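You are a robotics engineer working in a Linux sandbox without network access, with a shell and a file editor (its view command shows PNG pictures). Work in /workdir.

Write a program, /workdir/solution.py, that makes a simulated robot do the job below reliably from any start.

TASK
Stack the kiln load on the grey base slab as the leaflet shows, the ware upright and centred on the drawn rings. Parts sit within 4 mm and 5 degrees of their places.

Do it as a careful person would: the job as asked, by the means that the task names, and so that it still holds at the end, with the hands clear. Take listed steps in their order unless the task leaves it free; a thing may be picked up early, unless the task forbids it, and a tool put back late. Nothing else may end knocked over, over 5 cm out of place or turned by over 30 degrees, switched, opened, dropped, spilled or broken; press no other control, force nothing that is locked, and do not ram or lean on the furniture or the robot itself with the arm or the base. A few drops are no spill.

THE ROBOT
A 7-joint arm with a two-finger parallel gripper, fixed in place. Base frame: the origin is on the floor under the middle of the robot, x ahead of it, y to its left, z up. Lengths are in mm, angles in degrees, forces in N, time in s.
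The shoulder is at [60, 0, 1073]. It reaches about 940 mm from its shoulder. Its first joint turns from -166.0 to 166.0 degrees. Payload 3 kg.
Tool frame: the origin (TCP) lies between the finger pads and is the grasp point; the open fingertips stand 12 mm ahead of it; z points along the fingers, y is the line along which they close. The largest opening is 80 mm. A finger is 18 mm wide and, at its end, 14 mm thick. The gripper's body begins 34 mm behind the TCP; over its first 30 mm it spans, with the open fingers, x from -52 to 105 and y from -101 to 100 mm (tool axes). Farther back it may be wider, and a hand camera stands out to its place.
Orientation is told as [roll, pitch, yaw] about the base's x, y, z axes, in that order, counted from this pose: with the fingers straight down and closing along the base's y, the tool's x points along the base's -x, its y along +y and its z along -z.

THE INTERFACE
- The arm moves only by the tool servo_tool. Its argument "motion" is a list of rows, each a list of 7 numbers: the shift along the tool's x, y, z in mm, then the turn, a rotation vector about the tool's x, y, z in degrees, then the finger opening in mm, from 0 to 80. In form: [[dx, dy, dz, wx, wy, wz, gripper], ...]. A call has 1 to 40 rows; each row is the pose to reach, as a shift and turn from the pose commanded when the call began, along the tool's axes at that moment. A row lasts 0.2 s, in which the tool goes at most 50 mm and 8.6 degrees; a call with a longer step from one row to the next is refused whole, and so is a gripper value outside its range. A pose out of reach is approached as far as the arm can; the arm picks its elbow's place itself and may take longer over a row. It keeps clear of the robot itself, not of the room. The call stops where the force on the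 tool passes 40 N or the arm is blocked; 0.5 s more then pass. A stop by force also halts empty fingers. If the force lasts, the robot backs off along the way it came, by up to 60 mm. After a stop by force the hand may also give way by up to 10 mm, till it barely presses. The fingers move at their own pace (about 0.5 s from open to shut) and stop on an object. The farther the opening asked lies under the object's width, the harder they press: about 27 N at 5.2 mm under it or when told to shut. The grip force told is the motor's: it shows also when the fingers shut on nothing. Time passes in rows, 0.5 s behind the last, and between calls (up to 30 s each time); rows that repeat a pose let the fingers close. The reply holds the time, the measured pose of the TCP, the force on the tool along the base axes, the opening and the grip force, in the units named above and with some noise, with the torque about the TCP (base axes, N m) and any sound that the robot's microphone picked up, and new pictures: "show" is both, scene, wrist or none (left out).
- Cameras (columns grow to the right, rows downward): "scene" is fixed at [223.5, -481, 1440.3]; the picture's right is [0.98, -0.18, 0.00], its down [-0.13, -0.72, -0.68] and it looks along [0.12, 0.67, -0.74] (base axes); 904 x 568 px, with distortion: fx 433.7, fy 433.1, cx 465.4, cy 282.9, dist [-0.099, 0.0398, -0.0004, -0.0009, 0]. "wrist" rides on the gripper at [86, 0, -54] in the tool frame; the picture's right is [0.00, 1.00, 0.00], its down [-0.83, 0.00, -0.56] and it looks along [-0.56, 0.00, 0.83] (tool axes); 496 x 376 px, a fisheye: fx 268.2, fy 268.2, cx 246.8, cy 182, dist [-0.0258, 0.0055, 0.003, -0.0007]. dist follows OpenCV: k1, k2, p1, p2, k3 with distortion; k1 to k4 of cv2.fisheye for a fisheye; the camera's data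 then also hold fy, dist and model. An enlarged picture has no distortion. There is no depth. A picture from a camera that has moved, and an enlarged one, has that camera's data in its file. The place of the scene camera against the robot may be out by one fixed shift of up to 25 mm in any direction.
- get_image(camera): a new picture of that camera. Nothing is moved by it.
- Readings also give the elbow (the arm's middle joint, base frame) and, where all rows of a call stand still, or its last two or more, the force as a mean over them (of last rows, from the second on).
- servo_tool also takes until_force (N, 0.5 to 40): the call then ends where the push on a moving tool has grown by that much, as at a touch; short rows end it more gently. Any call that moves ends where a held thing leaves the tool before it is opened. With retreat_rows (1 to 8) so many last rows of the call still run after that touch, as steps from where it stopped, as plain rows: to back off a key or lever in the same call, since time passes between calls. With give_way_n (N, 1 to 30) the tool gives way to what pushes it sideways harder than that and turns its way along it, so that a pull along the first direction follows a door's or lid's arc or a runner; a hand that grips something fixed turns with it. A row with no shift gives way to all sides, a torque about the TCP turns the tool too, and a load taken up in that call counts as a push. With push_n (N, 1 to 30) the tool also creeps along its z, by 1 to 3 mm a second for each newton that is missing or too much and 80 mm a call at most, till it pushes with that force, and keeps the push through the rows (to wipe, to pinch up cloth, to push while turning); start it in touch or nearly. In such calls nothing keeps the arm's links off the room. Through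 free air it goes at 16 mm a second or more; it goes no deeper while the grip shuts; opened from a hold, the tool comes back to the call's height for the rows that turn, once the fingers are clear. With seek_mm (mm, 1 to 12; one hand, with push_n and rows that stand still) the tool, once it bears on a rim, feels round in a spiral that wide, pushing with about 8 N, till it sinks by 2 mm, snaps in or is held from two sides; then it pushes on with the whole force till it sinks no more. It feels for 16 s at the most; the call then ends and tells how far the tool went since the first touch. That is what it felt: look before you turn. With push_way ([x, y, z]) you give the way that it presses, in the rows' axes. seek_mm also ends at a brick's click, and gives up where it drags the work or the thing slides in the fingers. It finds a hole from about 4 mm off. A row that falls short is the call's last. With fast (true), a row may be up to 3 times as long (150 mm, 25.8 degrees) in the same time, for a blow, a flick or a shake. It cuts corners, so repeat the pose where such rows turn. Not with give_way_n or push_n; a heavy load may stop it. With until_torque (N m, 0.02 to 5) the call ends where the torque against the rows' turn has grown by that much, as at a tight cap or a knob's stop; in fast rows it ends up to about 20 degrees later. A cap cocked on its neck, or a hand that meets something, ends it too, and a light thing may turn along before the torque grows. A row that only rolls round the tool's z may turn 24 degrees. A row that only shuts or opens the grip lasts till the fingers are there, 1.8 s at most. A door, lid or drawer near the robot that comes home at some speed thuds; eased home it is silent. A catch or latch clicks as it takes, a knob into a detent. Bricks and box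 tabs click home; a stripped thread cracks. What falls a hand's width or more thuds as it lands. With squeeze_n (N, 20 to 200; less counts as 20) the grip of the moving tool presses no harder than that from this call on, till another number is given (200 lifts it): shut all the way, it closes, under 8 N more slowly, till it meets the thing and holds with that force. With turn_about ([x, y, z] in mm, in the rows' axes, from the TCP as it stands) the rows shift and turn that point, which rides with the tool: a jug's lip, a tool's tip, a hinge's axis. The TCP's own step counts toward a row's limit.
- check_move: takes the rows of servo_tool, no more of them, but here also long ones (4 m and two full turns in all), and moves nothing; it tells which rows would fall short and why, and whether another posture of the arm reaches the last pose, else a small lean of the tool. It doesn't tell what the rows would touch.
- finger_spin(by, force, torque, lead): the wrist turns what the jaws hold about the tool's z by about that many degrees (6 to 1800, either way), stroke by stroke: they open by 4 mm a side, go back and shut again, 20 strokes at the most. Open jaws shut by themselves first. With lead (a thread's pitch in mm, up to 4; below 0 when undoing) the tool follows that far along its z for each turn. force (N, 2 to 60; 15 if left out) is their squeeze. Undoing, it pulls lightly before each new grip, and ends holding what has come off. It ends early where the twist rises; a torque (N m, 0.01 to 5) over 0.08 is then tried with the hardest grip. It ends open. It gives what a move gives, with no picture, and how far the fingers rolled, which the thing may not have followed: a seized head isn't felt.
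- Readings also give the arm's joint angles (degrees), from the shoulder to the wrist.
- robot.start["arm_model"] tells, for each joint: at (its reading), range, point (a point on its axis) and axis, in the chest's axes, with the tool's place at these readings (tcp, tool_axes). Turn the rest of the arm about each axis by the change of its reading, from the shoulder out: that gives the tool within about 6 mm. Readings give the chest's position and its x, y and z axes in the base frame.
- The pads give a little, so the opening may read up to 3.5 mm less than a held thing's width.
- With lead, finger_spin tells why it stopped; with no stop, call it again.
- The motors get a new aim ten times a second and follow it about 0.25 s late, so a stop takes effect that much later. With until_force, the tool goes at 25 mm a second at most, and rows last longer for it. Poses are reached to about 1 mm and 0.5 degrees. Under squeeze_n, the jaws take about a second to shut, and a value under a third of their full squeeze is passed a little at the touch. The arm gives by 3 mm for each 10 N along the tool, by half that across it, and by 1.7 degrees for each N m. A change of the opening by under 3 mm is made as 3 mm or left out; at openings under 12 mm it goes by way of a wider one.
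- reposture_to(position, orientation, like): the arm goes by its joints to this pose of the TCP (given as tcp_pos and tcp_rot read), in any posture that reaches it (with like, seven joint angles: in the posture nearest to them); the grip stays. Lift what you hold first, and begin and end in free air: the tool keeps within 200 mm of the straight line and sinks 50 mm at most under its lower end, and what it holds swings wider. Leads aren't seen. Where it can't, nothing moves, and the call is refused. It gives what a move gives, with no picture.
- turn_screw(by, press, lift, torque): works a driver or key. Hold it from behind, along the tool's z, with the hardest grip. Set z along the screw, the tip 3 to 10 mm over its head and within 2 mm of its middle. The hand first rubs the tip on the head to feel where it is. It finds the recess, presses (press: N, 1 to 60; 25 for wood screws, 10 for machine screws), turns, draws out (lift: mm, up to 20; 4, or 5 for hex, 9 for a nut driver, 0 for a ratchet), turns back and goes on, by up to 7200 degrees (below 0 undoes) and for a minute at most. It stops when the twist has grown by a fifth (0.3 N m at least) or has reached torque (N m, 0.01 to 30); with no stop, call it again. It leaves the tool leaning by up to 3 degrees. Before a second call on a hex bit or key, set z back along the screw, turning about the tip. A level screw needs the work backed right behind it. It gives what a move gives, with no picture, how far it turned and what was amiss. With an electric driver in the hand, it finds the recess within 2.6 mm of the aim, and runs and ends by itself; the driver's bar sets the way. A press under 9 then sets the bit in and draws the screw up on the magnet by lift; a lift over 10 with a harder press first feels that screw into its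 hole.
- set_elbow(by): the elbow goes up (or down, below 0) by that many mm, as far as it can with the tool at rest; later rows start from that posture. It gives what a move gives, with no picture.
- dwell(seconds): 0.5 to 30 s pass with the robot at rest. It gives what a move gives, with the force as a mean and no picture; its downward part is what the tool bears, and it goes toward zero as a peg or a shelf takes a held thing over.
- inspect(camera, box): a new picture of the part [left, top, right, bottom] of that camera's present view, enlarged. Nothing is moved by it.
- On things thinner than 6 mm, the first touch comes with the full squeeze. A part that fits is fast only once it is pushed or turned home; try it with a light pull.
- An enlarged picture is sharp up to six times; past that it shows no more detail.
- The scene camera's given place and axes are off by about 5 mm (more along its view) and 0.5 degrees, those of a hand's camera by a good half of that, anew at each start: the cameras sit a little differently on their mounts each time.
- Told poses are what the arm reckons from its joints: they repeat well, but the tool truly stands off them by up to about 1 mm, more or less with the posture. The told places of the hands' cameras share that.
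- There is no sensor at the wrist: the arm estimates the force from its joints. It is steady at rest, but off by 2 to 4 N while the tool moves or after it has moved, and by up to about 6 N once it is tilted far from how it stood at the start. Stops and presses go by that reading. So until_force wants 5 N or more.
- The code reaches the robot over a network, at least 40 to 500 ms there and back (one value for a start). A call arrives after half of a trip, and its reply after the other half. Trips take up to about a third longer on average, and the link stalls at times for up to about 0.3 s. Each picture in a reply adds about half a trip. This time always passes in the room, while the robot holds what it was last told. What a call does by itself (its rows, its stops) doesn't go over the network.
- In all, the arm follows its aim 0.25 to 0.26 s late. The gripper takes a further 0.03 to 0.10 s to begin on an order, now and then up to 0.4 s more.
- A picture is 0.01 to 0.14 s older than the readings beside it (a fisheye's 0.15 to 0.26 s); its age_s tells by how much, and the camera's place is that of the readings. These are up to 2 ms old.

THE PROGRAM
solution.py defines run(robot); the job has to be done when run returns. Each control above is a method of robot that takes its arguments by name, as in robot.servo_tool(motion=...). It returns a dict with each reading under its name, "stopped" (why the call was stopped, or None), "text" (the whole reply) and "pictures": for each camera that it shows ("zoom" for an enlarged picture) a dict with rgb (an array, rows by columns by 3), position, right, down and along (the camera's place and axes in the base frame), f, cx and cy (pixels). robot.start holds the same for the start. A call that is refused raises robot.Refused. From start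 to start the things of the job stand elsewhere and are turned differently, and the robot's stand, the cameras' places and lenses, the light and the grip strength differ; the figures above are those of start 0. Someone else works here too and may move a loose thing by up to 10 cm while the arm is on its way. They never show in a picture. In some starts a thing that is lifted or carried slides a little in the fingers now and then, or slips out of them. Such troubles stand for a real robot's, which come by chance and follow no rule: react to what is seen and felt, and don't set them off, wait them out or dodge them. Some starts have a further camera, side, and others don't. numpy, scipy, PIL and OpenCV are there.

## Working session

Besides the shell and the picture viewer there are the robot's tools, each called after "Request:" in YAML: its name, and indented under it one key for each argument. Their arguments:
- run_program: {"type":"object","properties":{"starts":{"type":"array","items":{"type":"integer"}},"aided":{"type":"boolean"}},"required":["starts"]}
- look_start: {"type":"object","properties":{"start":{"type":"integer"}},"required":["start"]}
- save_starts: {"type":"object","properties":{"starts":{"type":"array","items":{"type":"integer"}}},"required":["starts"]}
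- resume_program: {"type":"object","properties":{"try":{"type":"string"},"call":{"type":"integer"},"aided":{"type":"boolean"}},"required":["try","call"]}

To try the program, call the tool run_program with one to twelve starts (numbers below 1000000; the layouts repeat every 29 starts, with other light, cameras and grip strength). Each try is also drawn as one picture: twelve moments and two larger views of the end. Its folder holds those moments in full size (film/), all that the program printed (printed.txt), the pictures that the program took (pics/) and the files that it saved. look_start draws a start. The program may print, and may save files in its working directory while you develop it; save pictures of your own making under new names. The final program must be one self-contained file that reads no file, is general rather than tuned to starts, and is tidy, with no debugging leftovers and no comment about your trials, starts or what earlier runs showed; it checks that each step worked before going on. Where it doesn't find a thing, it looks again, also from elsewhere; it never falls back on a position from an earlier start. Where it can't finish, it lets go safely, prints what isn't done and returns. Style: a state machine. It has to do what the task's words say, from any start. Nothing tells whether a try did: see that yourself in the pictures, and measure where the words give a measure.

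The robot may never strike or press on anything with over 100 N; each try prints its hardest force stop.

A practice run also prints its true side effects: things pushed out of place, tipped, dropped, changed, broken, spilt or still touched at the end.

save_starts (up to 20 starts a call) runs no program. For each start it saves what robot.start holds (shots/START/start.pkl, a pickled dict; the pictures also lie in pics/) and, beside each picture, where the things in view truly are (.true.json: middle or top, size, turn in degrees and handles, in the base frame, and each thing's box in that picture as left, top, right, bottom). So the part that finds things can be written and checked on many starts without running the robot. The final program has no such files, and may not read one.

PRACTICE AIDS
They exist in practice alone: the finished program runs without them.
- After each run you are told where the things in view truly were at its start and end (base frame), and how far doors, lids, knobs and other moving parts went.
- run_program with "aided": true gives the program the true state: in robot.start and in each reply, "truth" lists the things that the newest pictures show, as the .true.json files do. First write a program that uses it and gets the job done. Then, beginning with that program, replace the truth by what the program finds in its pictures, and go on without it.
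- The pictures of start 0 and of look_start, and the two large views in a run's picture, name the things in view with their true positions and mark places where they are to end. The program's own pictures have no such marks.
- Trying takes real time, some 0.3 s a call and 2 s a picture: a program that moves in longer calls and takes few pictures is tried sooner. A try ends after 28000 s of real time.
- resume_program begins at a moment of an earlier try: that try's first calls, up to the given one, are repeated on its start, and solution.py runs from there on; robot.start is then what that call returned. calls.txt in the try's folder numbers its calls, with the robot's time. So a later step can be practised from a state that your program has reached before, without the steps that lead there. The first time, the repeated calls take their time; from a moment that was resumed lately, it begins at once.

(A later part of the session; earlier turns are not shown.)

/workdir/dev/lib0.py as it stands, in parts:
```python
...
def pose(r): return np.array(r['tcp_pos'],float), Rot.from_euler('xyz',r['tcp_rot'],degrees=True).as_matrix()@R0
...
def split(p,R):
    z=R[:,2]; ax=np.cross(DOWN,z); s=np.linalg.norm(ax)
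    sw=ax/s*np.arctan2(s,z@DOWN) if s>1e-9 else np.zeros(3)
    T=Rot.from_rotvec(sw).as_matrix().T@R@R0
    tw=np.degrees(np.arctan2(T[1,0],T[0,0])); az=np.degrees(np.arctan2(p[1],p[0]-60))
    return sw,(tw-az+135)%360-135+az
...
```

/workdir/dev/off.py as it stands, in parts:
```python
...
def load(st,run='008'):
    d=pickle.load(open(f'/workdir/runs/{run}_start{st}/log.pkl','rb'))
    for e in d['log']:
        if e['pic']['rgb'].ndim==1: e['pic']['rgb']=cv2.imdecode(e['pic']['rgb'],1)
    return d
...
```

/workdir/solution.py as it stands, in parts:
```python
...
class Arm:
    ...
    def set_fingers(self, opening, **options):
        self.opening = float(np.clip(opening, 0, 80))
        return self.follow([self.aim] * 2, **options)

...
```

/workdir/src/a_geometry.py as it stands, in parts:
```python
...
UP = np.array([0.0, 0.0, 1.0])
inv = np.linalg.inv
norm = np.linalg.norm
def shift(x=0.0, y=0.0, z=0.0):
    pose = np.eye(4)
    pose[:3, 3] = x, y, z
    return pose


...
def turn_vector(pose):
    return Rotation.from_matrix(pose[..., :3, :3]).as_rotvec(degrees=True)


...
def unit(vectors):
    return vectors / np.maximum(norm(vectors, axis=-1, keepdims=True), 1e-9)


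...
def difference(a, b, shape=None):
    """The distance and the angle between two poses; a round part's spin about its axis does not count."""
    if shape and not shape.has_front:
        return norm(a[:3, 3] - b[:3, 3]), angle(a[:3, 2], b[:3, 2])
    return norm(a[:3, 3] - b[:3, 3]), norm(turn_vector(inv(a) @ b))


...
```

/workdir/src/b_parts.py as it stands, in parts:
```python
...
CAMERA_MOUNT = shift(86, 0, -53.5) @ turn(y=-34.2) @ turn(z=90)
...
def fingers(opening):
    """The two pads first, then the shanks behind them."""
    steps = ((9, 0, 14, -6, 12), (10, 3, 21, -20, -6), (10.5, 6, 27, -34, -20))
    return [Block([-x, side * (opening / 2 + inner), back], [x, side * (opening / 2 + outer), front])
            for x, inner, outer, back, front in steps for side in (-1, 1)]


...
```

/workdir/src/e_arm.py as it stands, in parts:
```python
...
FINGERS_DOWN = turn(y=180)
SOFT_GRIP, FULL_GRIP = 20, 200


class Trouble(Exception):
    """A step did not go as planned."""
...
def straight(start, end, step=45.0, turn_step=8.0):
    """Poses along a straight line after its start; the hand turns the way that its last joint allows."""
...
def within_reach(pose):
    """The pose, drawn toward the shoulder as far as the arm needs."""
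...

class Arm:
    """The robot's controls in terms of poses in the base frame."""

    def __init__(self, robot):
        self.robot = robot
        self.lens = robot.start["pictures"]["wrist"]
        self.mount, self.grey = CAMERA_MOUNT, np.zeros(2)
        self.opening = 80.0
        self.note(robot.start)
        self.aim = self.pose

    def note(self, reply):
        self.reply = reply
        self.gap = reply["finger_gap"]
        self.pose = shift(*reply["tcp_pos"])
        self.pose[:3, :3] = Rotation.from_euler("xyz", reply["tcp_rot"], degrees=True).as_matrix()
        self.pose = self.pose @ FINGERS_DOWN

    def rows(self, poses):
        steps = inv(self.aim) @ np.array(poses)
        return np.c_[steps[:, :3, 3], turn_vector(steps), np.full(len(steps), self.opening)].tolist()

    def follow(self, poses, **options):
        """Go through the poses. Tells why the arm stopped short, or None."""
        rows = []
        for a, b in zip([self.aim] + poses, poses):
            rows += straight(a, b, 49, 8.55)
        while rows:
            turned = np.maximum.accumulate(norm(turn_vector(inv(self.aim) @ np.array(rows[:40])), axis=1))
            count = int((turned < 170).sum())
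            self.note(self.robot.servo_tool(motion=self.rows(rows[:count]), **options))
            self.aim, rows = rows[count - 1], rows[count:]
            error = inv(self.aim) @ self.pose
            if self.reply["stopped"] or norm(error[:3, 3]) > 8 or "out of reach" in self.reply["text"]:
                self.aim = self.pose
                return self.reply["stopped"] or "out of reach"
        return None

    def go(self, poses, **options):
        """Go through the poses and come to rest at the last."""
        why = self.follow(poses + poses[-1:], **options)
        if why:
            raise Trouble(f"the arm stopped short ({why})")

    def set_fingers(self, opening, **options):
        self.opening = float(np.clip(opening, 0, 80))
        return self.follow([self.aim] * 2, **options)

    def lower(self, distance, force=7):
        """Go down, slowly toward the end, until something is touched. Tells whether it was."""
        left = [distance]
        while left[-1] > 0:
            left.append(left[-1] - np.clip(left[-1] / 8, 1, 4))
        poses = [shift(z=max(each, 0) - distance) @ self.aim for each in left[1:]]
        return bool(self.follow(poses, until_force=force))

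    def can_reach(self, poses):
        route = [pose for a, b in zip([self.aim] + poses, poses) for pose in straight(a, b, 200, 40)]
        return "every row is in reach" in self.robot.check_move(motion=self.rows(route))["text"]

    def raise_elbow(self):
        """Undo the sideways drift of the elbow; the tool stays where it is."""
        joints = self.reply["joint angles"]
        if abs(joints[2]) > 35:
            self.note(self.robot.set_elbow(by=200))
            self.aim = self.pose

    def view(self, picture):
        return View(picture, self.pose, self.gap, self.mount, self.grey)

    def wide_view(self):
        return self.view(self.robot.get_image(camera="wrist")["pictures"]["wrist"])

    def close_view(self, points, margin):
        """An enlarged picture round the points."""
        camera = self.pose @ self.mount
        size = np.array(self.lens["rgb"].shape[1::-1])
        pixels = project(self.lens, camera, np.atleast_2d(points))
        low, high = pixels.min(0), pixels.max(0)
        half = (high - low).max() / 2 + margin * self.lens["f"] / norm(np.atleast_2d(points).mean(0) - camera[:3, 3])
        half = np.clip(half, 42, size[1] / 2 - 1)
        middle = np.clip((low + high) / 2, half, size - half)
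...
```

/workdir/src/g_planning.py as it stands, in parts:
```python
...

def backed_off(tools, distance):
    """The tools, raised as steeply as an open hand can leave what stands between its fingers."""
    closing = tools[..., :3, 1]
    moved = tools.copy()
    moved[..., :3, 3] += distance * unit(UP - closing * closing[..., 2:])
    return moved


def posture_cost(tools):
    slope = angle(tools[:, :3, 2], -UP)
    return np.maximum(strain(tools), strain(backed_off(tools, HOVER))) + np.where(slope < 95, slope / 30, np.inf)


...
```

View /workdir/pics/v.png

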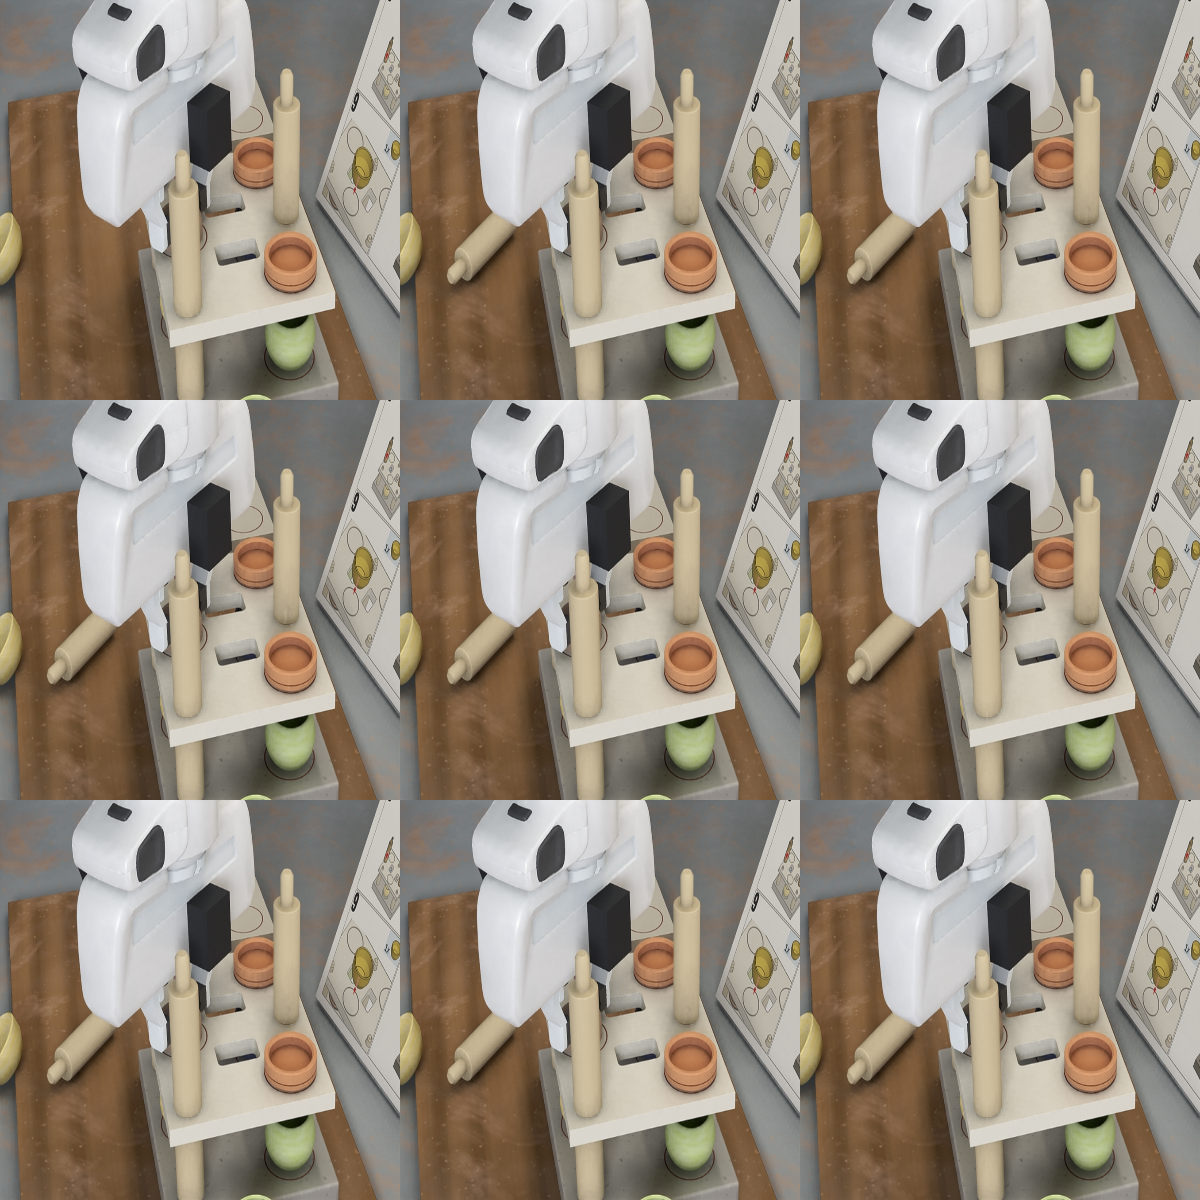

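```bash
cd /workdir; cat src/a_geometry.py src/b_parts.py src/b_steps.py src/c_vision.py src/d_finding.py src/e_arm.py > solution.py; cat >> solution.py <<'EOF'
def run(robot):
    robot.start["pictures"]={"wrist":{}}
    arm=Arm(robot); arm.opening=0; top=arm.aim
    def pr(r): print(r["t"],r["tcp_pos"],r["tcp_rot"],r["wrist_force"],r["moment"],(r["stopped"] or "")[:70],[l for l in r["text"].split("\n") if "heard" in l])
    p=robot.get_image(camera="scene")["pictures"]["scene"]
    tcp=np.array([550,130,850.])
    d=tcp-np.array(p["position"]); u=d@p["right"]/(d@p["along"])*p["f"]+p["cx"]; v=d@p["down"]/(d@p["along"])*p["f"]+p["cy"]
    box=[int(u-50),int(v-45),int(u+50),int(v+55)]
    for k,z in enumerate((22,23,23.5,24,24.5,25,25.5,26,27,28,29,26,22)):
        arm.follow([shift(z=-z)@top]*3); pr(arm.reply)
        cv2.imwrite(f"z{k}.png",robot.inspect(camera="scene",box=box)["pictures"]["zoom"]["rgb"][...,::-1])
EOF
```

```text
(no output)
```

Request:
resume_program:
  try: "009_start5"
  call: 226

```text
start 5: the program ran to its end; ended at 392 s after 27 calls; force stops 0; side effects: ks cones is still touched; picture: runs/015_start5/film.png
truly, at the start (base frame, mm): short kiln prop middle [489.0, 526.0, 777.0], turned 29.0 degrees; short kiln prop middle [424.0, 426.0, 777.0], turned -146.0 degrees; short kiln prop middle [379.0, 508.0, 777.0], turned -177.0 degrees; slotted kiln shelf middle [600.0, 445.0, 763.0], turned -90.0 degrees; tall kiln prop middle [375.0, 86.0, 789.0], turned -174.0 degrees; tall kiln prop middle [631.0, -57.0, 789.0], turned -58.0 degrees; tall kiln prop middle [460.0, 25.0, 789.0], turned -148.0 degrees; slotted kiln shelf middle [600.0, -185.0, 763.0], turned -90.0 degrees; unfired pinch pot middle [555.0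, 290.0, 759.0], turned -90.0 degrees; unfired pinch pot middle [466.0, 327.0, 760.0], turned 66.0 degrees; unfired pinch pot middle [640.0, 290.0, 759.0], turned -90.0 degrees; drip saucer middle [374.0, 29.0, 748.0], turned -100.0 degrees; unfired beaker middle [555.0, -30.0, 771.0], turned -90.0 degrees; drip saucer middle [407.0, -144.0, 748.0], turned 165.0 degrees; unfired beaker middle [407.0, -50.0, 771.0], turned -95.0 degrees; cone pack middle [422.0, -227.0, 767.0], turned 42.0 degrees
truly, at the end (base frame, mm): short kiln prop middle [626.0, 130.0, 799.0], turned -12.0 degrees; short kiln prop middle [514.0, 55.0, 799.0], turned 172.0 degrees; short kiln prop middle [514.0, 205.0, 799.0], turned 152.0 degrees; slotted kiln shelf middle [600.0, 445.0, 763.0], turned -90.0 degrees; tall kiln prop middle [514.0, 55.0, 872.0], turned 173.0 degrees; tall kiln prop middle [514.0, 204.0, 872.0], turned -28.0 degrees; tall kiln prop middle [626.0, 130.0, 872.0], turned -139.0 degrees; slotted kiln shelf middle [570.0, 130.0, 819.0], turned -90.0 degrees; unfired pinch pot middle [610.0, 194.0, 781.0], turned -81.0 degrees; unfired pinch pot middle [612.0, 67.0, 782.0], turned 34.0 degrees; unfired pinch pot middle [524.0, 130.0, 781.0], turned -160.0 degrees; drip saucer middle [612.0, 192.0, 831.0], turned -101.0 degrees; unfired beaker middle [555.0, -30.0, 771.0], turned -90.0 degrees; drip saucer middle [613.0, 66.0, 831.0], turned 155.0 degrees; unfired beaker middle [407.0, -50.0, 771.0], turned -95.0 degrees; cone pack middle [522.0, 131.0, 852.0], turned -90.0 degrees
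369.7 [522.8, 131.3, 846.7] [-0.3, -1.9, -50.4] [-0.6, 1.6, -0.6] [-0.16, 0.28, -0.02]  []
371.6 [522.8, 131.2, 845.5] [-0.4, -1.9, -50.4] [-0.1, 1.8, -0.3] [-0.22, 0.27, -0.06]  []
373.4 [522.8, 131.2, 845.5] [-0.3, -1.9, -50.4] [0.1, 1.6, -0.3] [-0.2, 0.29, -0.07]  []
375.3 [522.9, 131.2, 845.2] [-0.4, -1.9, -50.4] [0.2, 0.5, 2.4] [-0.13, 0.33, -0.11]  []
377.1 [522.8, 131.1, 845.1] [-0.4, -1.9, -50.4] [-0.3, 0.5, 2.3] [-0.16, 0.28, -0.1]  []
379.0 [522.8, 131.2, 845.1] [-0.4, -1.9, -50.4] [-0.6, 0.9, 3.3] [-0.18, 0.3, -0.12]  []
380.8 [522.8, 131.2, 845.1] [-0.5, -1.9, -50.4] [-1.1, 0.9, 5.6] [-0.22, 0.37, -0.13]  []
382.6 [522.9, 131.2, 845.1] [-0.5, -1.9, -50.4] [-1.2, 1.0, 5.7] [-0.23, 0.34, -0.12]  []
384.4 [523.0, 131.3, 845.1] [-0.5, -1.9, -50.4] [-2.6, 0.6, 8.2] [-0.19, 0.3, -0.13]  []
386.2 [523.0, 131.2, 845.1] [-0.5, -1.9, -50.4] [-2.3, 2.4, 10.8] [-0.24, 0.43, -0.16]  []
388.0 [523.1, 131.2, 845.1] [-0.5, -1.9, -50.4] [-2.8, 2.6, 12.7] [-0.28, 0.45, -0.15]  []
389.9 [523.1, 131.0, 845.1] [-0.4, -1.9, -50.4] [-0.6, 3.0, 5.7] [-0.21, 0.33, -0.15]  []
391.9 [522.6, 130.8, 846.7] [-0.3, -1.9, -50.4] [-0.5, 0.6, -1.8] [-0.16, 0.24, -0.07]  []
```

```bash
cd /workdir; cat src/a_geometry.py src/b_parts.py src/b_steps.py src/c_vision.py src/d_finding.py src/e_arm.py > dev/base.py; cp dev/base.py solution.py; cat >> solution.py <<'EOF'
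def run(robot):
    robot.start["pictures"]={"wrist":{}}
    arm=Arm(robot); arm.opening=0; top=arm.aim
    def tall():
        r=robot.get_image(camera="scene")
        return [np.round(t["middle"]).astype(int).tolist() for t in r["truth"] if "tall" in str(t.get("name",t))]
    for k in range(40):
        arm.lower(27)
        arm.go([top])
        if k%4==3: print(k,tall())
EOF
```

```text
(no output)
```

Request:
resume_program:
  try: "009_start5"
  call: 226
  aided: true

```text
start 5: the program crashed; ended at 390 s after 9 calls; force stops 0; side effects: ks cones is still touched; picture: runs/016_start5/film.png
truly, at the start (base frame, mm): short kiln prop middle [489.0, 526.0, 777.0], turned 29.0 degrees; short kiln prop middle [424.0, 426.0, 777.0], turned -146.0 degrees; short kiln prop middle [379.0, 508.0, 777.0], turned -177.0 degrees; slotted kiln shelf middle [600.0, 445.0, 763.0], turned -90.0 degrees; tall kiln prop middle [375.0, 86.0, 789.0], turned -174.0 degrees; tall kiln prop middle [631.0, -57.0, 789.0], turned -58.0 degrees; tall kiln prop middle [460.0, 25.0, 789.0], turned -148.0 degrees; slotted kiln shelf middle [600.0, -185.0, 763.0], turned -90.0 degrees; unfired pinch pot middle [555.0, 290.0, 759.0], turned -90.0 degrees; unfired pinch pot middle [466.0, 327.0, 760.0], turned 66.0 degrees; unfired pinch pot middle [640.0, 290.0, 759.0], turned -90.0 degrees; drip saucer middle [374.0, 29.0, 748.0], turned -100.0 degrees; unfired beaker middle [555.0, -30.0, 771.0], turned -90.0 degrees; drip saucer middle [407.0, -144.0, 748.0], turned 165.0 degrees; unfired beaker middle [407.0, -50.0, 771.0], turned -95.0 degrees; cone pack middle [422.0, -227.0, 767.0], turned 42.0 degrees
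truly, at the end (base frame, mm): short kiln prop middle [626.0, 130.0, 799.0], turned -12.0 degrees; short kiln prop middle [515.0, 55.0, 799.0], turned 173.0 degrees; short kiln prop middle [514.0, 205.0, 799.0], turned 152.0 degrees; slotted kiln shelf middle [600.0, 445.0, 763.0], turned -90.0 degrees; tall kiln prop middle [515.0, 55.0, 872.0], turned 176.0 degrees; tall kiln prop middle [400.0, 286.0, 755.0], turned 129.0 degrees; tall kiln prop middle [626.0, 130.0, 872.0], turned -139.0 degrees; slotted kiln shelf middle [570.0, 130.0, 819.0], turned -90.0 degrees; unfired pinch pot middle [612.0, 67.0, 782.0], turned 34.0 degrees; unfired pinch pot middle [524.0, 130.0, 781.0], turned -160.0 degrees; drip saucer middle [612.0, 192.0, 831.0], turned -101.0 degrees; unfired beaker middle [555.0, -30.0, 771.0], turned -90.0 degrees; drip saucer middle [612.0, 66.0, 831.0], turned 155.0 degrees; unfired beaker middle [407.0, -50.0, 771.0], turned -95.0 degrees; cone pack middle [522.0, 131.0, 874.0], turned -90.0 degrees; unfired salt dish middle [343.0, 291.0, 748.0], turned 54.0 degrees
Traceback (most recent call last):
  File "solution.py", line 908, in run
    if k%4==3: print(k,tall())
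                       ~~~~^^
  File "solution.py", line 904, in tall
    return [np.round(t["middle"]).astype(int).tolist() for t in r["truth"] if "tall" in str(t.get("name",t))]
                     ~^^^^^^^^^^
KeyError: 'middle'
```

```bash
cd /workdir; python3 -c "
import json; t=json.load(open('shots/5/pics/000_scene.true.json')); print(type(t)); print(json.dumps(t)[:900])"
```

```text
<class 'dict'>
{"time_s": 0.0, "things": [{"name": "short kiln prop", "centre": [489.0, 526.0, 777.0], "size": [25.0, 25.0, 70.0], "yaw": 29.0, "tilt": 0, "foot_top_z": [742.0, 812.0], "box": [394, 199, 402, 222]}, {"name": "short kiln prop", "centre": [424.0, 426.0, 777.0], "size": [25.0, 25.0, 70.0], "yaw": -146.0, "tilt": 0, "foot_top_z": [742.0, 812.0], "box": [376, 214, 386, 237]}, {"name": "short kiln prop", "centre": [379.0, 508.0, 777.0], "size": [25.0, 25.0, 70.0], "yaw": -177.0, "tilt": 0, "foot_top_z": [742.0, 812.0], "box": [359, 206, 370, 228]}, {"name": "slotted kiln shelf", "centre": [600.0, 445.0, 763.0], "size": [190.0, 150.0, 11.0], "yaw": -90.0, "tilt": 0, "foot_top_z": [758.0, 769.0], "box": [408, 205, 466, 238]}, {"name": "tall kiln prop", "centre": [375.0, 86.0, 789.0], "size": [25.0, 25.0, 95.0], "yaw": -174.0, "tilt": 0, "foot_top_z": [742.0, 837.0], "box": [361, 268, 377, 307]}
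```

```bash
cd /workdir; cp dev/base.py solution.py; cat >> solution.py <<'EOF'
def run(robot):
    robot.start["pictures"]={"wrist":{}}
    arm=Arm(robot); arm.opening=0; top=arm.aim
    def tall(tag):
        r=robot.get_image(camera="scene")
        print(tag,arm.reply["t"],arm.reply["tcp_pos"],arm.reply["tcp_rot"],[(t["centre"],t["tilt"]) for t in r["truth"] if "tall" in t["name"] or "shelf" in t["name"] and t["centre"][2]>800])
    for k in range(6):
        arm.lower(27); tall("down")
        arm.go([top]); tall("up")
EOF
```

```text
(no output)
```

Request:
resume_program:
  try: "009_start5"
  call: 226
  aided: true

```text
start 5: the program ran to its end; ended at 405 s after 24 calls; force stops 0; side effects: ks cones is still touched; ks tall is still touched; picture: runs/017_start5/film.png
truly, at the start (base frame, mm): short kiln prop middle [489.0, 526.0, 777.0], turned 29.0 degrees; short kiln prop middle [424.0, 426.0, 777.0], turned -146.0 degrees; short kiln prop middle [379.0, 508.0, 777.0], turned -177.0 degrees; slotted kiln shelf middle [600.0, 445.0, 763.0], turned -90.0 degrees; tall kiln prop middle [375.0, 86.0, 789.0], turned -174.0 degrees; tall kiln prop middle [631.0, -57.0, 789.0], turned -58.0 degrees; tall kiln prop middle [460.0, 25.0, 789.0], turned -148.0 degrees; slotted kiln shelf middle [600.0, -185.0, 763.0], turned -90.0 degrees; unfired pinch pot middle [555.0, 290.0, 759.0], turned -90.0 degrees; unfired pinch pot middle [466.0, 327.0, 760.0], turned 66.0 degrees; unfired pinch pot middle [640.0, 290.0, 759.0], turned -90.0 degrees; drip saucer middle [374.0, 29.0, 748.0], turned -100.0 degrees; unfired beaker middle [555.0, -30.0, 771.0], turned -90.0 degrees; drip saucer middle [407.0, -144.0, 748.0], turned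 165.0 degrees; unfired beaker middle [407.0, -50.0, 771.0], turned -95.0 degrees; cone pack middle [422.0, -227.0, 767.0], turned 42.0 degrees
truly, at the end (base frame, mm): short kiln prop middle [626.0, 130.0, 799.0], turned -12.0 degrees; short kiln prop middle [514.0, 55.0, 799.0], turned 173.0 degrees; short kiln prop middle [514.0, 205.0, 799.0], turned 152.0 degrees; slotted kiln shelf middle [600.0, 445.0, 763.0], turned -90.0 degrees; tall kiln prop middle [493.0, 59.0, 873.0], turned 95.0 degrees; tall kiln prop middle [365.0, 287.0, 754.0], turned -27.0 degrees; tall kiln prop middle [626.0, 130.0, 872.0], turned -139.0 degrees; slotted kiln shelf middle [570.0, 130.0, 819.0], turned -90.0 degrees; unfired pinch pot middle [612.0, 67.0, 782.0], turned 34.0 degrees; unfired pinch pot middle [524.0, 130.0, 781.0], turned -160.0 degrees; drip saucer middle [612.0, 192.0, 831.0], turned -101.0 degrees; unfired beaker middle [555.0, -30.0, 771.0], turned -90.0 degrees; drip saucer middle [612.0, 66.0, 831.0], turned 155.0 degrees; unfired beaker middle [407.0, -50.0, 771.0], turned -95.0 degrees; cone pack middle [522.0, 131.0, 874.0], turned -90.0 degrees; unfired salt dish middle [326.0, 298.0, 742.0], turned 37.0 degrees
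down 371.9 [522.7, 130.7, 845.2] [-0.4, -1.9, -50.4] [([515.0, 55.0, 872.0], 0), ([499.0, 204.0, 874.0], 19), ([626.0, 130.0, 872.0], 0), ([570.0, 130.0, 819.0], 0)]
up 373.5 [522.7, 131.0, 868.4] [-0.4, -1.9, -50.4] [([515.0, 55.0, 872.0], 0), ([449.0, 242.0, 755.0], 90), ([626.0, 130.0, 872.0], 0), ([570.0, 130.0, 819.0], 0)]
down 378.1 [523.1, 131.2, 845.0] [-0.4, -1.9, -50.4] [([515.0, 55.0, 872.0], 0), ([365.0, 287.0, 754.0], 90), ([626.0, 130.0, 872.0], 0), ([570.0, 130.0, 819.0], 0)]
up 379.7 [522.1, 131.5, 869.1] [-0.4, -1.9, -50.4] [([515.0, 55.0, 872.0], 0), ([365.0, 287.0, 754.0], 90), ([626.0, 130.0, 872.0], 0), ([570.0, 130.0, 819.0], 0)]
down 384.4 [522.4, 131.3, 845.1] [-0.4, -1.9, -50.4] [([515.0, 55.0, 872.0], 0), ([365.0, 287.0, 754.0], 90), ([626.0, 130.0, 872.0], 0), ([570.0, 130.0, 819.0], 0)]
up 386.0 [522.5, 131.4, 868.5] [-0.4, -1.9, -50.4] [([515.0, 55.0, 872.0], 0), ([365.0, 287.0, 754.0], 90), ([626.0, 130.0, 872.0], 0), ([570.0, 130.0, 819.0], 0)]
down 390.6 [522.7, 131.1, 845.1] [-0.4, -1.9, -50.4] [([515.0, 55.0, 872.0], 0), ([365.0, 287.0, 754.0], 90), ([626.0, 130.0, 872.0], 0), ([570.0, 130.0, 819.0], 0)]
up 392.2 [522.0, 131.4, 869.3] [-0.2, -2.0, -50.3] [([515.0, 55.0, 872.0], 0), ([365.0, 287.0, 754.0], 90), ([626.0, 130.0, 872.0], 0), ([570.0, 130.0, 819.0], 0)]
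down 396.9 [522.1, 131.2, 844.9] [-0.2, -2.0, -50.4] [([515.0, 55.0, 872.0], 0), ([365.0, 287.0, 754.0], 90), ([626.0, 130.0, 872.0], 0), ([570.0, 130.0, 819.0], 0)]
up 398.5 [522.2, 131.3, 868.9] [-0.2, -2.0, -50.3] [([515.0, 55.0, 872.0], 0), ([365.0, 287.0, 754.0], 90), ([626.0, 130.0, 872.0], 0), ([570.0, 130.0, 819.0], 0)]
down 403.0 [523.1, 131.2, 844.8] [-0.2, -2.0, -50.4] [([496.0, 59.0, 873.0], 23), ([365.0, 287.0, 754.0], 90), ([626.0, 130.0, 872.0], 0), ([570.0, 130.0, 819.0], 0)]
up 404.6 [522.3, 131.2, 869.3] [-0.3, -1.7, -50.4] [([494.0, 59.0, 873.0], 25), ([365.0, 287.0, 754.0], 90), ([626.0, 130.0, 872.0], 0), ([570.0, 130.0, 819.0], 0)]
```

```bash
cd /workdir; cp dev/base.py solution.py; cat >> solution.py <<'EOF'
def run(robot):
    robot.start["pictures"]={"wrist":{}}
    arm=Arm(robot); arm.opening=0; top=arm.aim
    def tall(tag):
        r=robot.get_image(camera="scene")
        print(tag,arm.reply["t"],arm.reply["tcp_pos"],arm.gap,arm.reply["wrist_force"],[t["tilt"] for t in r["truth"] if "tall" in t["name"]],[(t["centre"],t["yaw"],t["tilt"]) for t in r["truth"] if "cone" in t["name"]],arm.reply["stopped"])
    low=shift(z=-23.8)@top
    for k in range(15):
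        d=1+(k%3)*0.75
        arm.go([shift(z=d+e)@low for e in (6,4,2.5,1.2,0.5,0)])
        arm.set_fingers(50.5); tall(f"drop {d}")
        arm.go([low]*2)
        arm.set_fingers(0,squeeze_n=20)
        if k%3==2: tall("regrip")
        arm.go([shift(z=10)@low])
EOF
```

```text
(no output)
```

Request:
resume_program:
  try: "009_start5"
  call: 226
  aided: true

```text
start 5: the program ran to its end; ended at 493 s after 95 calls; force stops 0; side effects: ks cones is still touched; picture: runs/018_start5/film.png
truly, at the start (base frame, mm): short kiln prop middle [489.0, 526.0, 777.0], turned 29.0 degrees; short kiln prop middle [424.0, 426.0, 777.0], turned -146.0 degrees; short kiln prop middle [379.0, 508.0, 777.0], turned -177.0 degrees; slotted kiln shelf middle [600.0, 445.0, 763.0], turned -90.0 degrees; tall kiln prop middle [375.0, 86.0, 789.0], turned -174.0 degrees; tall kiln prop middle [631.0, -57.0, 789.0], turned -58.0 degrees; tall kiln prop middle [460.0, 25.0, 789.0], turned -148.0 degrees; slotted kiln shelf middle [600.0, -185.0, 763.0], turned -90.0 degrees; unfired pinch pot middle [555.0, 290.0, 759.0], turned -90.0 degrees; unfired pinch pot middle [466.0, 327.0, 760.0], turned 66.0 degrees; unfired pinch pot middle [640.0, 290.0, 759.0], turned -90.0 degrees; drip saucer middle [374.0, 29.0, 748.0], turned -100.0 degrees; unfired beaker middle [555.0, -30.0, 771.0], turned -90.0 degrees; drip saucer middle [407.0, -144.0, 748.0], turned 165.0 degrees; unfired beaker middle [407.0, -50.0, 771.0], turned -95.0 degrees; cone pack middle [422.0, -227.0, 767.0], turned 42.0 degrees
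truly, at the end (base frame, mm): short kiln prop middle [626.0, 130.0, 799.0], turned -12.0 degrees; short kiln prop middle [514.0, 55.0, 799.0], turned 173.0 degrees; short kiln prop middle [514.0, 205.0, 799.0], turned 152.0 degrees; slotted kiln shelf middle [600.0, 445.0, 763.0], turned -90.0 degrees; tall kiln prop middle [515.0, 55.0, 872.0], turned 175.0 degrees; tall kiln prop middle [514.0, 204.0, 872.0], turned -28.0 degrees; tall kiln prop middle [626.0, 130.0, 872.0], turned -139.0 degrees; slotted kiln shelf middle [570.0, 130.0, 819.0], turned -90.0 degrees; unfired pinch pot middle [612.0, 67.0, 782.0], turned 34.0 degrees; unfired pinch pot middle [524.0, 130.0, 781.0], turned -160.0 degrees; drip saucer middle [612.0, 192.0, 831.0], turned -101.0 degrees; unfired beaker middle [555.0, -30.0, 771.0], turned -90.0 degrees; drip saucer middle [612.0, 66.0, 831.0], turned 155.0 degrees; unfired beaker middle [407.0, -50.0, 771.0], turned -95.0 degrees; cone pack middle [521.0, 130.0, 859.0], turned -90.0 degrees; unfired salt dish middle [349.0, 286.0, 749.0], turned 63.0 degrees
drop 1.0 371.5 [522.6, 130.9, 846.1] 50.8 [-0.6, 1.4, -1.1] [0, 0, 0] [([522.0, 131.0, 850.0], -90.0, 0)] None
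drop 1.75 379.7 [522.7, 131.1, 846.8] 50.8 [-1.5, 2.1, -1.9] [0, 0, 0] [([522.0, 131.0, 850.0], -90.0, 0)] None
drop 2.5 388.0 [522.4, 130.9, 847.6] 50.8 [-1.7, 1.2, 0.2] [0, 0, 0] [([522.0, 131.0, 850.0], -90.0, 0)] None
regrip 391.5 [522.3, 130.7, 845.0] 38.8 [-0.7, 0.7, -0.3] [0, 0, 0] [([522.0, 131.0, 850.0], -90.0, 0)] None
drop 1.0 396.8 [522.6, 130.3, 846.1] 50.8 [-1.6, 1.3, -0.3] [0, 0, 0] [([522.0, 130.0, 850.0], -90.0, 0)] None
drop 1.75 404.9 [522.5, 130.4, 846.9] 50.8 [0.1, 0.5, -0.4] [0, 0, 0] [([522.0, 130.0, 850.0], -90.0, 0)] None
drop 2.5 412.8 [522.4, 130.4, 848.1] 50.5 [-1.3, 2.1, -0.5] [0, 0, 0] [([522.0, 130.0, 850.0], -90.0, 0)] None
regrip 416.4 [522.6, 130.3, 845.0] 38.8 [-0.5, 1.2, -0.3] [0, 0, 0] [([522.0, 130.0, 850.0], -90.0, 0)] None
drop 1.0 421.5 [522.1, 130.5, 846.3] 50.8 [0.5, 1.6, 0.8] [0, 0, 0] [([522.0, 131.0, 850.0], -90.0, 0)] None
drop 1.75 429.5 [522.3, 130.3, 847.4] 50.5 [-1.1, 1.6, -0.7] [0, 0, 0] [([522.0, 130.0, 850.0], -90.0, 0)] None
drop 2.5 437.9 [521.7, 130.6, 847.4] 50.8 [-0.2, 0.8, -0.1] [0, 0, 0] [([521.0, 131.0, 850.0], -90.0, 0)] None
regrip 441.2 [521.6, 130.6, 845.3] 38.5 [-0.5, 1.3, 0.3] [0, 0, 0] [([521.0, 131.0, 850.0], -90.0, 0)] None
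drop 1.0 446.4 [521.8, 130.7, 846.0] 50.5 [0.2, 0.7, -0.1] [0, 0, 0] [([521.0, 131.0, 850.0], -90.0, 0)] None
drop 1.75 454.5 [521.5, 130.8, 846.8] 50.8 [-0.1, 1.6, -0.7] [0, 0, 0] [([521.0, 131.0, 850.0], -90.0, 0)] None
drop 2.5 462.8 [521.3, 130.9, 848.6] 50.5 [-1.1, 0.9, 1.0] [0, 0, 0] [([521.0, 131.0, 850.0], -90.0, 0)] None
regrip 466.2 [521.5, 131.0, 845.4] 38.5 [-0.7, 1.5, -0.6] [0, 0, 0] [([521.0, 131.0, 850.0], -90.0, 0)] None
drop 1.0 471.4 [521.2, 130.7, 846.7] 50.5 [0.0, 1.3, 0.6] [0, 0, 0] [([521.0, 131.0, 850.0], -90.0, 0)] None
drop 1.75 479.6 [521.5, 129.8, 847.0] 50.5 [-0.2, 0.9, -0.1] [0, 0, 0] [([521.0, 130.0, 850.0], -90.0, 0)] None
drop 2.5 487.7 [521.3, 130.3, 848.3] 50.8 [0.0, 1.4, -0.4] [0, 0, 0] [([521.0, 130.0, 850.0], -90.0, 0)] None
regrip 491.2 [521.5, 130.2, 845.8] 38.5 [-1.2, 2.0, -0.1] [0, 0, 0] [([521.0, 130.0, 850.0], -90.0, 0)] None
```

```bash
cd /workdir
python3 - <<'EOF'
import re
p='src/e_arm.py'; s=open(p).read()
i=s.index('class Arm:'); j=s.index('    def view(self, picture):')
s=s[:i]+'''class Arm:
    """The robot's controls in terms of poses in the base frame."""

    def __init__(self, robot):
        self.robot = robot
        self.lens = robot.start["pictures"]["wrist"]
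        self.mount, self.grey = CAMERA_MOUNT, np.zeros(2)
        self.opening = 80.0
        self.heard_fall = False
        self.note(robot.start)

    def note(self, reply):
        self.reply = reply
        self.gap = reply["finger_gap"]
        self.heard_fall |= "thud" in reply["text"]
        self.pose = shift(*reply["tcp_pos"])
        self.pose[:3, :3] = Rotation.from_euler("xyz", reply["tcp_rot"], degrees=True).as_matrix()
        self.pose = self.pose @ FINGERS_DOWN

    def path(self, poses, step, turn_step=8.4):
        return [pose for a, b in zip([self.pose] + poses, poses) for pose in straight(a, b, step, turn_step)]

    def rows(self, poses):
        steps = inv(self.pose) @ np.array(poses)
        return np.c_[steps[:, :3, 3], turn_vector(steps), np.full(len(steps), self.opening)].tolist()

    def follow(self, poses, step=49, **options):
        """Go through the poses. Tells why the arm stopped short, or None."""
        while poses:
            poses = self.path(poses, step)
            turned = np.maximum.accumulate(norm(turn_vector(inv(self.pose) @ np.array(poses[:40])), axis=1))
            count = int((turned < 170).sum())
            self.note(self.robot.servo_tool(motion=self.rows(poses[:count]), **options))
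            if self.reply["stopped"] or difference(self.pose, poses[count - 1])[0] > 12:
                return self.reply["stopped"] or "out of reach"
            poses = poses[count:]
        return None

    def go(self, poses, step=49, **options):
        """Go through the poses and come to rest at the last."""
        why = self.follow(poses + poses[-1:], step, **options)
        if why:
            raise Trouble(f"the arm stopped short ({why})")

    def settle(self, pose):
        """Take out what error the last move has left."""
        for _ in range(3):
            if max(difference(self.pose, pose)) > 0.5:
                self.go([pose], SLOW)

    def back_off(self, distance):
        self.go([within_reach(backed_off(self.pose, distance))], SLOW)

    def ease_to(self, pose):
        """Go to the pose, ever more slowly, but stop at a touch. Tells whether there was one."""
        left = [difference(self.pose, pose)[0]]
        while left[-1] > 0:
            left.append(left[-1] - np.clip(left[-1] / 4, 1, 4))
        way = unit(self.pose[:3, 3] - pose[:3, 3])
        return bool(self.follow([shift(*way * max(each, 0)) @ pose for each in left[1:]] + [pose], until_force=TOUCH))

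    def set_fingers(self, opening, **options):
        self.opening = float(np.clip(opening, 0, 80))
        self.follow([self.pose] * 2, **options)

    def can_reach(self, poses):
        return "every row is in reach" in self.robot.check_move(motion=self.rows(self.path(poses, 200, 40)))["text"]

    def raise_elbow(self):
        """Undo the sideways drift of the elbow; the tool stays where it is."""
        if abs(self.reply["joint angles"][2]) > 35:
            self.note(self.robot.set_elbow(by=200))

'''+s[j:]
s=s.replace('SOFT_GRIP, FULL_GRIP = 20, 200\n','SOFT_GRIP, FULL_GRIP, TOUCH = 20, 200, 7\nSLOW = 10\n')
s=s.replace('''class Arm:
''','''def backed_off(tools, distance):
    """The tools, raised as steeply as an open hand can leave what stands between its fingers."""
    closing = tools[..., :3, 1]
    moved = tools.copy()
    moved[..., :3, 3] += distance * unit(UP - closing * closing[..., 2:])
    return moved


class Arm:
''')
open(p,'w').write(s)
p='src/g_planning.py'; s=open(p).read()
i=s.index('def backed_off'); j=s.index('def posture_cost')
s=s[:i]+s[j:]
open(p,'w').write(s)
EOF
cat dev/plan.py dev/off.py | head -120; cat dev/det.py
```

```text
exec(open('/workdir/dev/off.py').read())
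SH={'short kiln prop':SHORT_PROP,'tall kiln prop':TALL_PROP,'unfired pinch pot':POT,'drip saucer':SAUCER,'unfired beaker':BEAKER,'cone pack':CONE_PACK,'unfired salt dish':BOWL,'slotted kiln shelf':SHELF}
def world(st):
    tr=truth(st); sh=[t for t in tr if 'shelf' in t['name']]
    slab=shift(*np.mean([t['centre'] for t in sh],0)[:2],764)@turn(z=sh[0]['yaw'])@shift(y=-30)
    room=Room(slab); room.all_seen=True
    for t in tr:
        s=SH.get(t['name'])
        if s is None: continue
        c=np.array(t['centre'])
        if s is SHELF: p=shift(*c[:2],769)@turn(z=t['yaw'])
        else:
            az=heading(slab)+(180 if t['tilt']>80 else -90)
            p=shift(*c)@turn(z=az)@turn(y=t['tilt'])@turn(z=t['yaw']-az)@shift(*-s.middle)
            if t['tilt']<2: p[2,3]=t['foot_top_z'][0]
        room.things.append(Thing(s,None,p))
    return room
def desc(m):
    tool=inv(m.grip); return f"c{m.cost:.1f} w{m.width:.0f} lean{angle(tool[:3,2],-UP):.0f} z{tool[2,3]:.0f} slope{angle(m.pick[:3,2],-UP):.0f}"
if __name__=='__main__':
  for st in map(int,sys.argv[1:]):
    room=world(st); steps=leaflet(); used=[]; o=[]; t0=time.time()
    for step in steps:
        c=[t for t in room.things if t.shape is step.shape and t not in used]
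        if not c: continue
        goal=room.slab@step.place
        c.sort(key=lambda t:norm(t.middle-SHOULDER)+5*tilt(t.pose)); th=c[0]
        m=next(direct_moves(room,th,goal),None)
        if m is None or m.cost>9:
            d=next(detours(room,th,goal),None)
            o.append(f"{step.name} t{tilt(th.pose):.0f} {spot(inv(room.slab),th.middle).round()} direct {desc(m) if m else None} detour {desc(d)+' t'+str(round(tilt(d.goal))) if d else None}")
        elif m.cost>5: o.append(f"{step.name} t{tilt(th.pose):.0f} {desc(m)}")
        th.pose=goal; used.append(th)
    print(st,f'{time.time()-t0:.0f}s','\n    '.join(o),flush=True)
import glob,pickle,json,time,sys,os
for f in sorted(glob.glob('/workdir/src/*.py')): exec(compile(open(f).read(),f,'exec'))
np.set_printoptions(suppress=True,linewidth=170)
def load(st,run='008'):
    d=pickle.load(open(f'/workdir/runs/{run}_start{st}/log.pkl','rb'))
    for e in d['log']:
        if e['pic']['rgb'].ndim==1: e['pic']['rgb']=cv2.imdecode(e['pic']['rgb'],1)
    return d
def grey_of(d):
    if 'grey' not in d:
        pts=apply(d['slab'],grid(np.arange(-90,91,15),np.arange(-70,71,14),[0]))
        vs=[View(e['pic'],e['tool'],e['gap'],d['mount'],0) for e in d['log'] if e['tag']=='cal']
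        d['grey']=np.median(np.vstack([sample(v.colours,v.project(pts[v.sees(pts)])) for v in vs]),0)[1:]
    return d['grey']
def mk(e,d):
    v=View(e['pic'],e['tool'],e['gap'],d['mount'],grey_of(d)); v.rgb=e['pic']['rgb']; v.tag=e['tag']; return v
def truth(st): return json.load(open(f'/workdir/shots/{st%29}/pics/000_scene.true.json'))['things']
S8=[29,30,31,33,35,41,43,45,48,51,24,55]
def overlay(v,items,gain=None):
    im=v.rgb[:,:,::-1].astype(float); im=np.clip(im*(gain if gain is not None else 120/im.mean()),0,255).astype(np.uint8).copy()
    for shape,pose,*col in items:
        for u in v.trace(shape,pose)[1]: cv2.circle(im,(int(u[0]*16),int(u[1]*16)),10,col[0] if col else (0,0,255),-1,16,4)
    return im
exec(open('/workdir/dev/off.py').read())
G=pickle.load(open('dev/gt.pkl','rb'))
W=[(SHORT_PROP,'buff')]*3+[(TALL_PROP,'buff')]*3+[(POT,c) for c in ('blue','green','yellow')]+[(SAUCER,'terracotta')]*2+[(BEAKER,'blue'),(BEAKER,'green'),(CONE_PACK,'clay'),(BOWL,'yellow')]
for st in map(int,sys.argv[1:]):
    d=load(st); views=[mk(e,d) for e in d['log'] if e['tag']=='survey' and e['pic'].get('model')!='fisheye']
    room=Room(d['slab']); room.things=[Thing(SHELF,'grey',p) for n,p,s in G[st] if n=='shelf']
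    t=time.time(); floors=room.floors()+[t.blocks[0] for t in room.things]
    cells=apply(d['slab'],grid(np.arange(-560,421,6),np.arange(-270,131,6),[0]))
    wanted=list(W); o=[]
    for th in (False,True):
      F=find_loose(views,wanted,cells,floors,room.screens(),th); room.things+=F
      for f in F:
        wanted.remove((f.shape,f.colour))
        m=[(norm(spot(p,f.shape.middle)-f.middle),angle(p[:3,2],f.pose[:3,2]),angle(p[:3,0],f.pose[:3,0])) for n,p,s in G[st] if n==f.shape.name]
        e=min(m) if m else (0,0,0)
        if e[0]>2 or e[1]>4 or f.score<1.65 or th: o.append(f"{f.shape.name[:5]}{f.colour[0]} {f.score:.2f}"+(f" t{tilt(f.pose):.0f}" if tilt(f.pose)>5 else '')+(f" !{e[0]:.0f}/{e[1]:.0f} {spot(inv(d['slab']),f.middle).round()}" if e[0]>2 or e[1]>5 else '')+(f" yaw{e[2]:.0f}" if f.shape is CONE_PACK else ''))
      o.append(f'|{time.time()-t:.0f}s|')
    print(st,len(wanted),'; '.join(o),flush=True)
```

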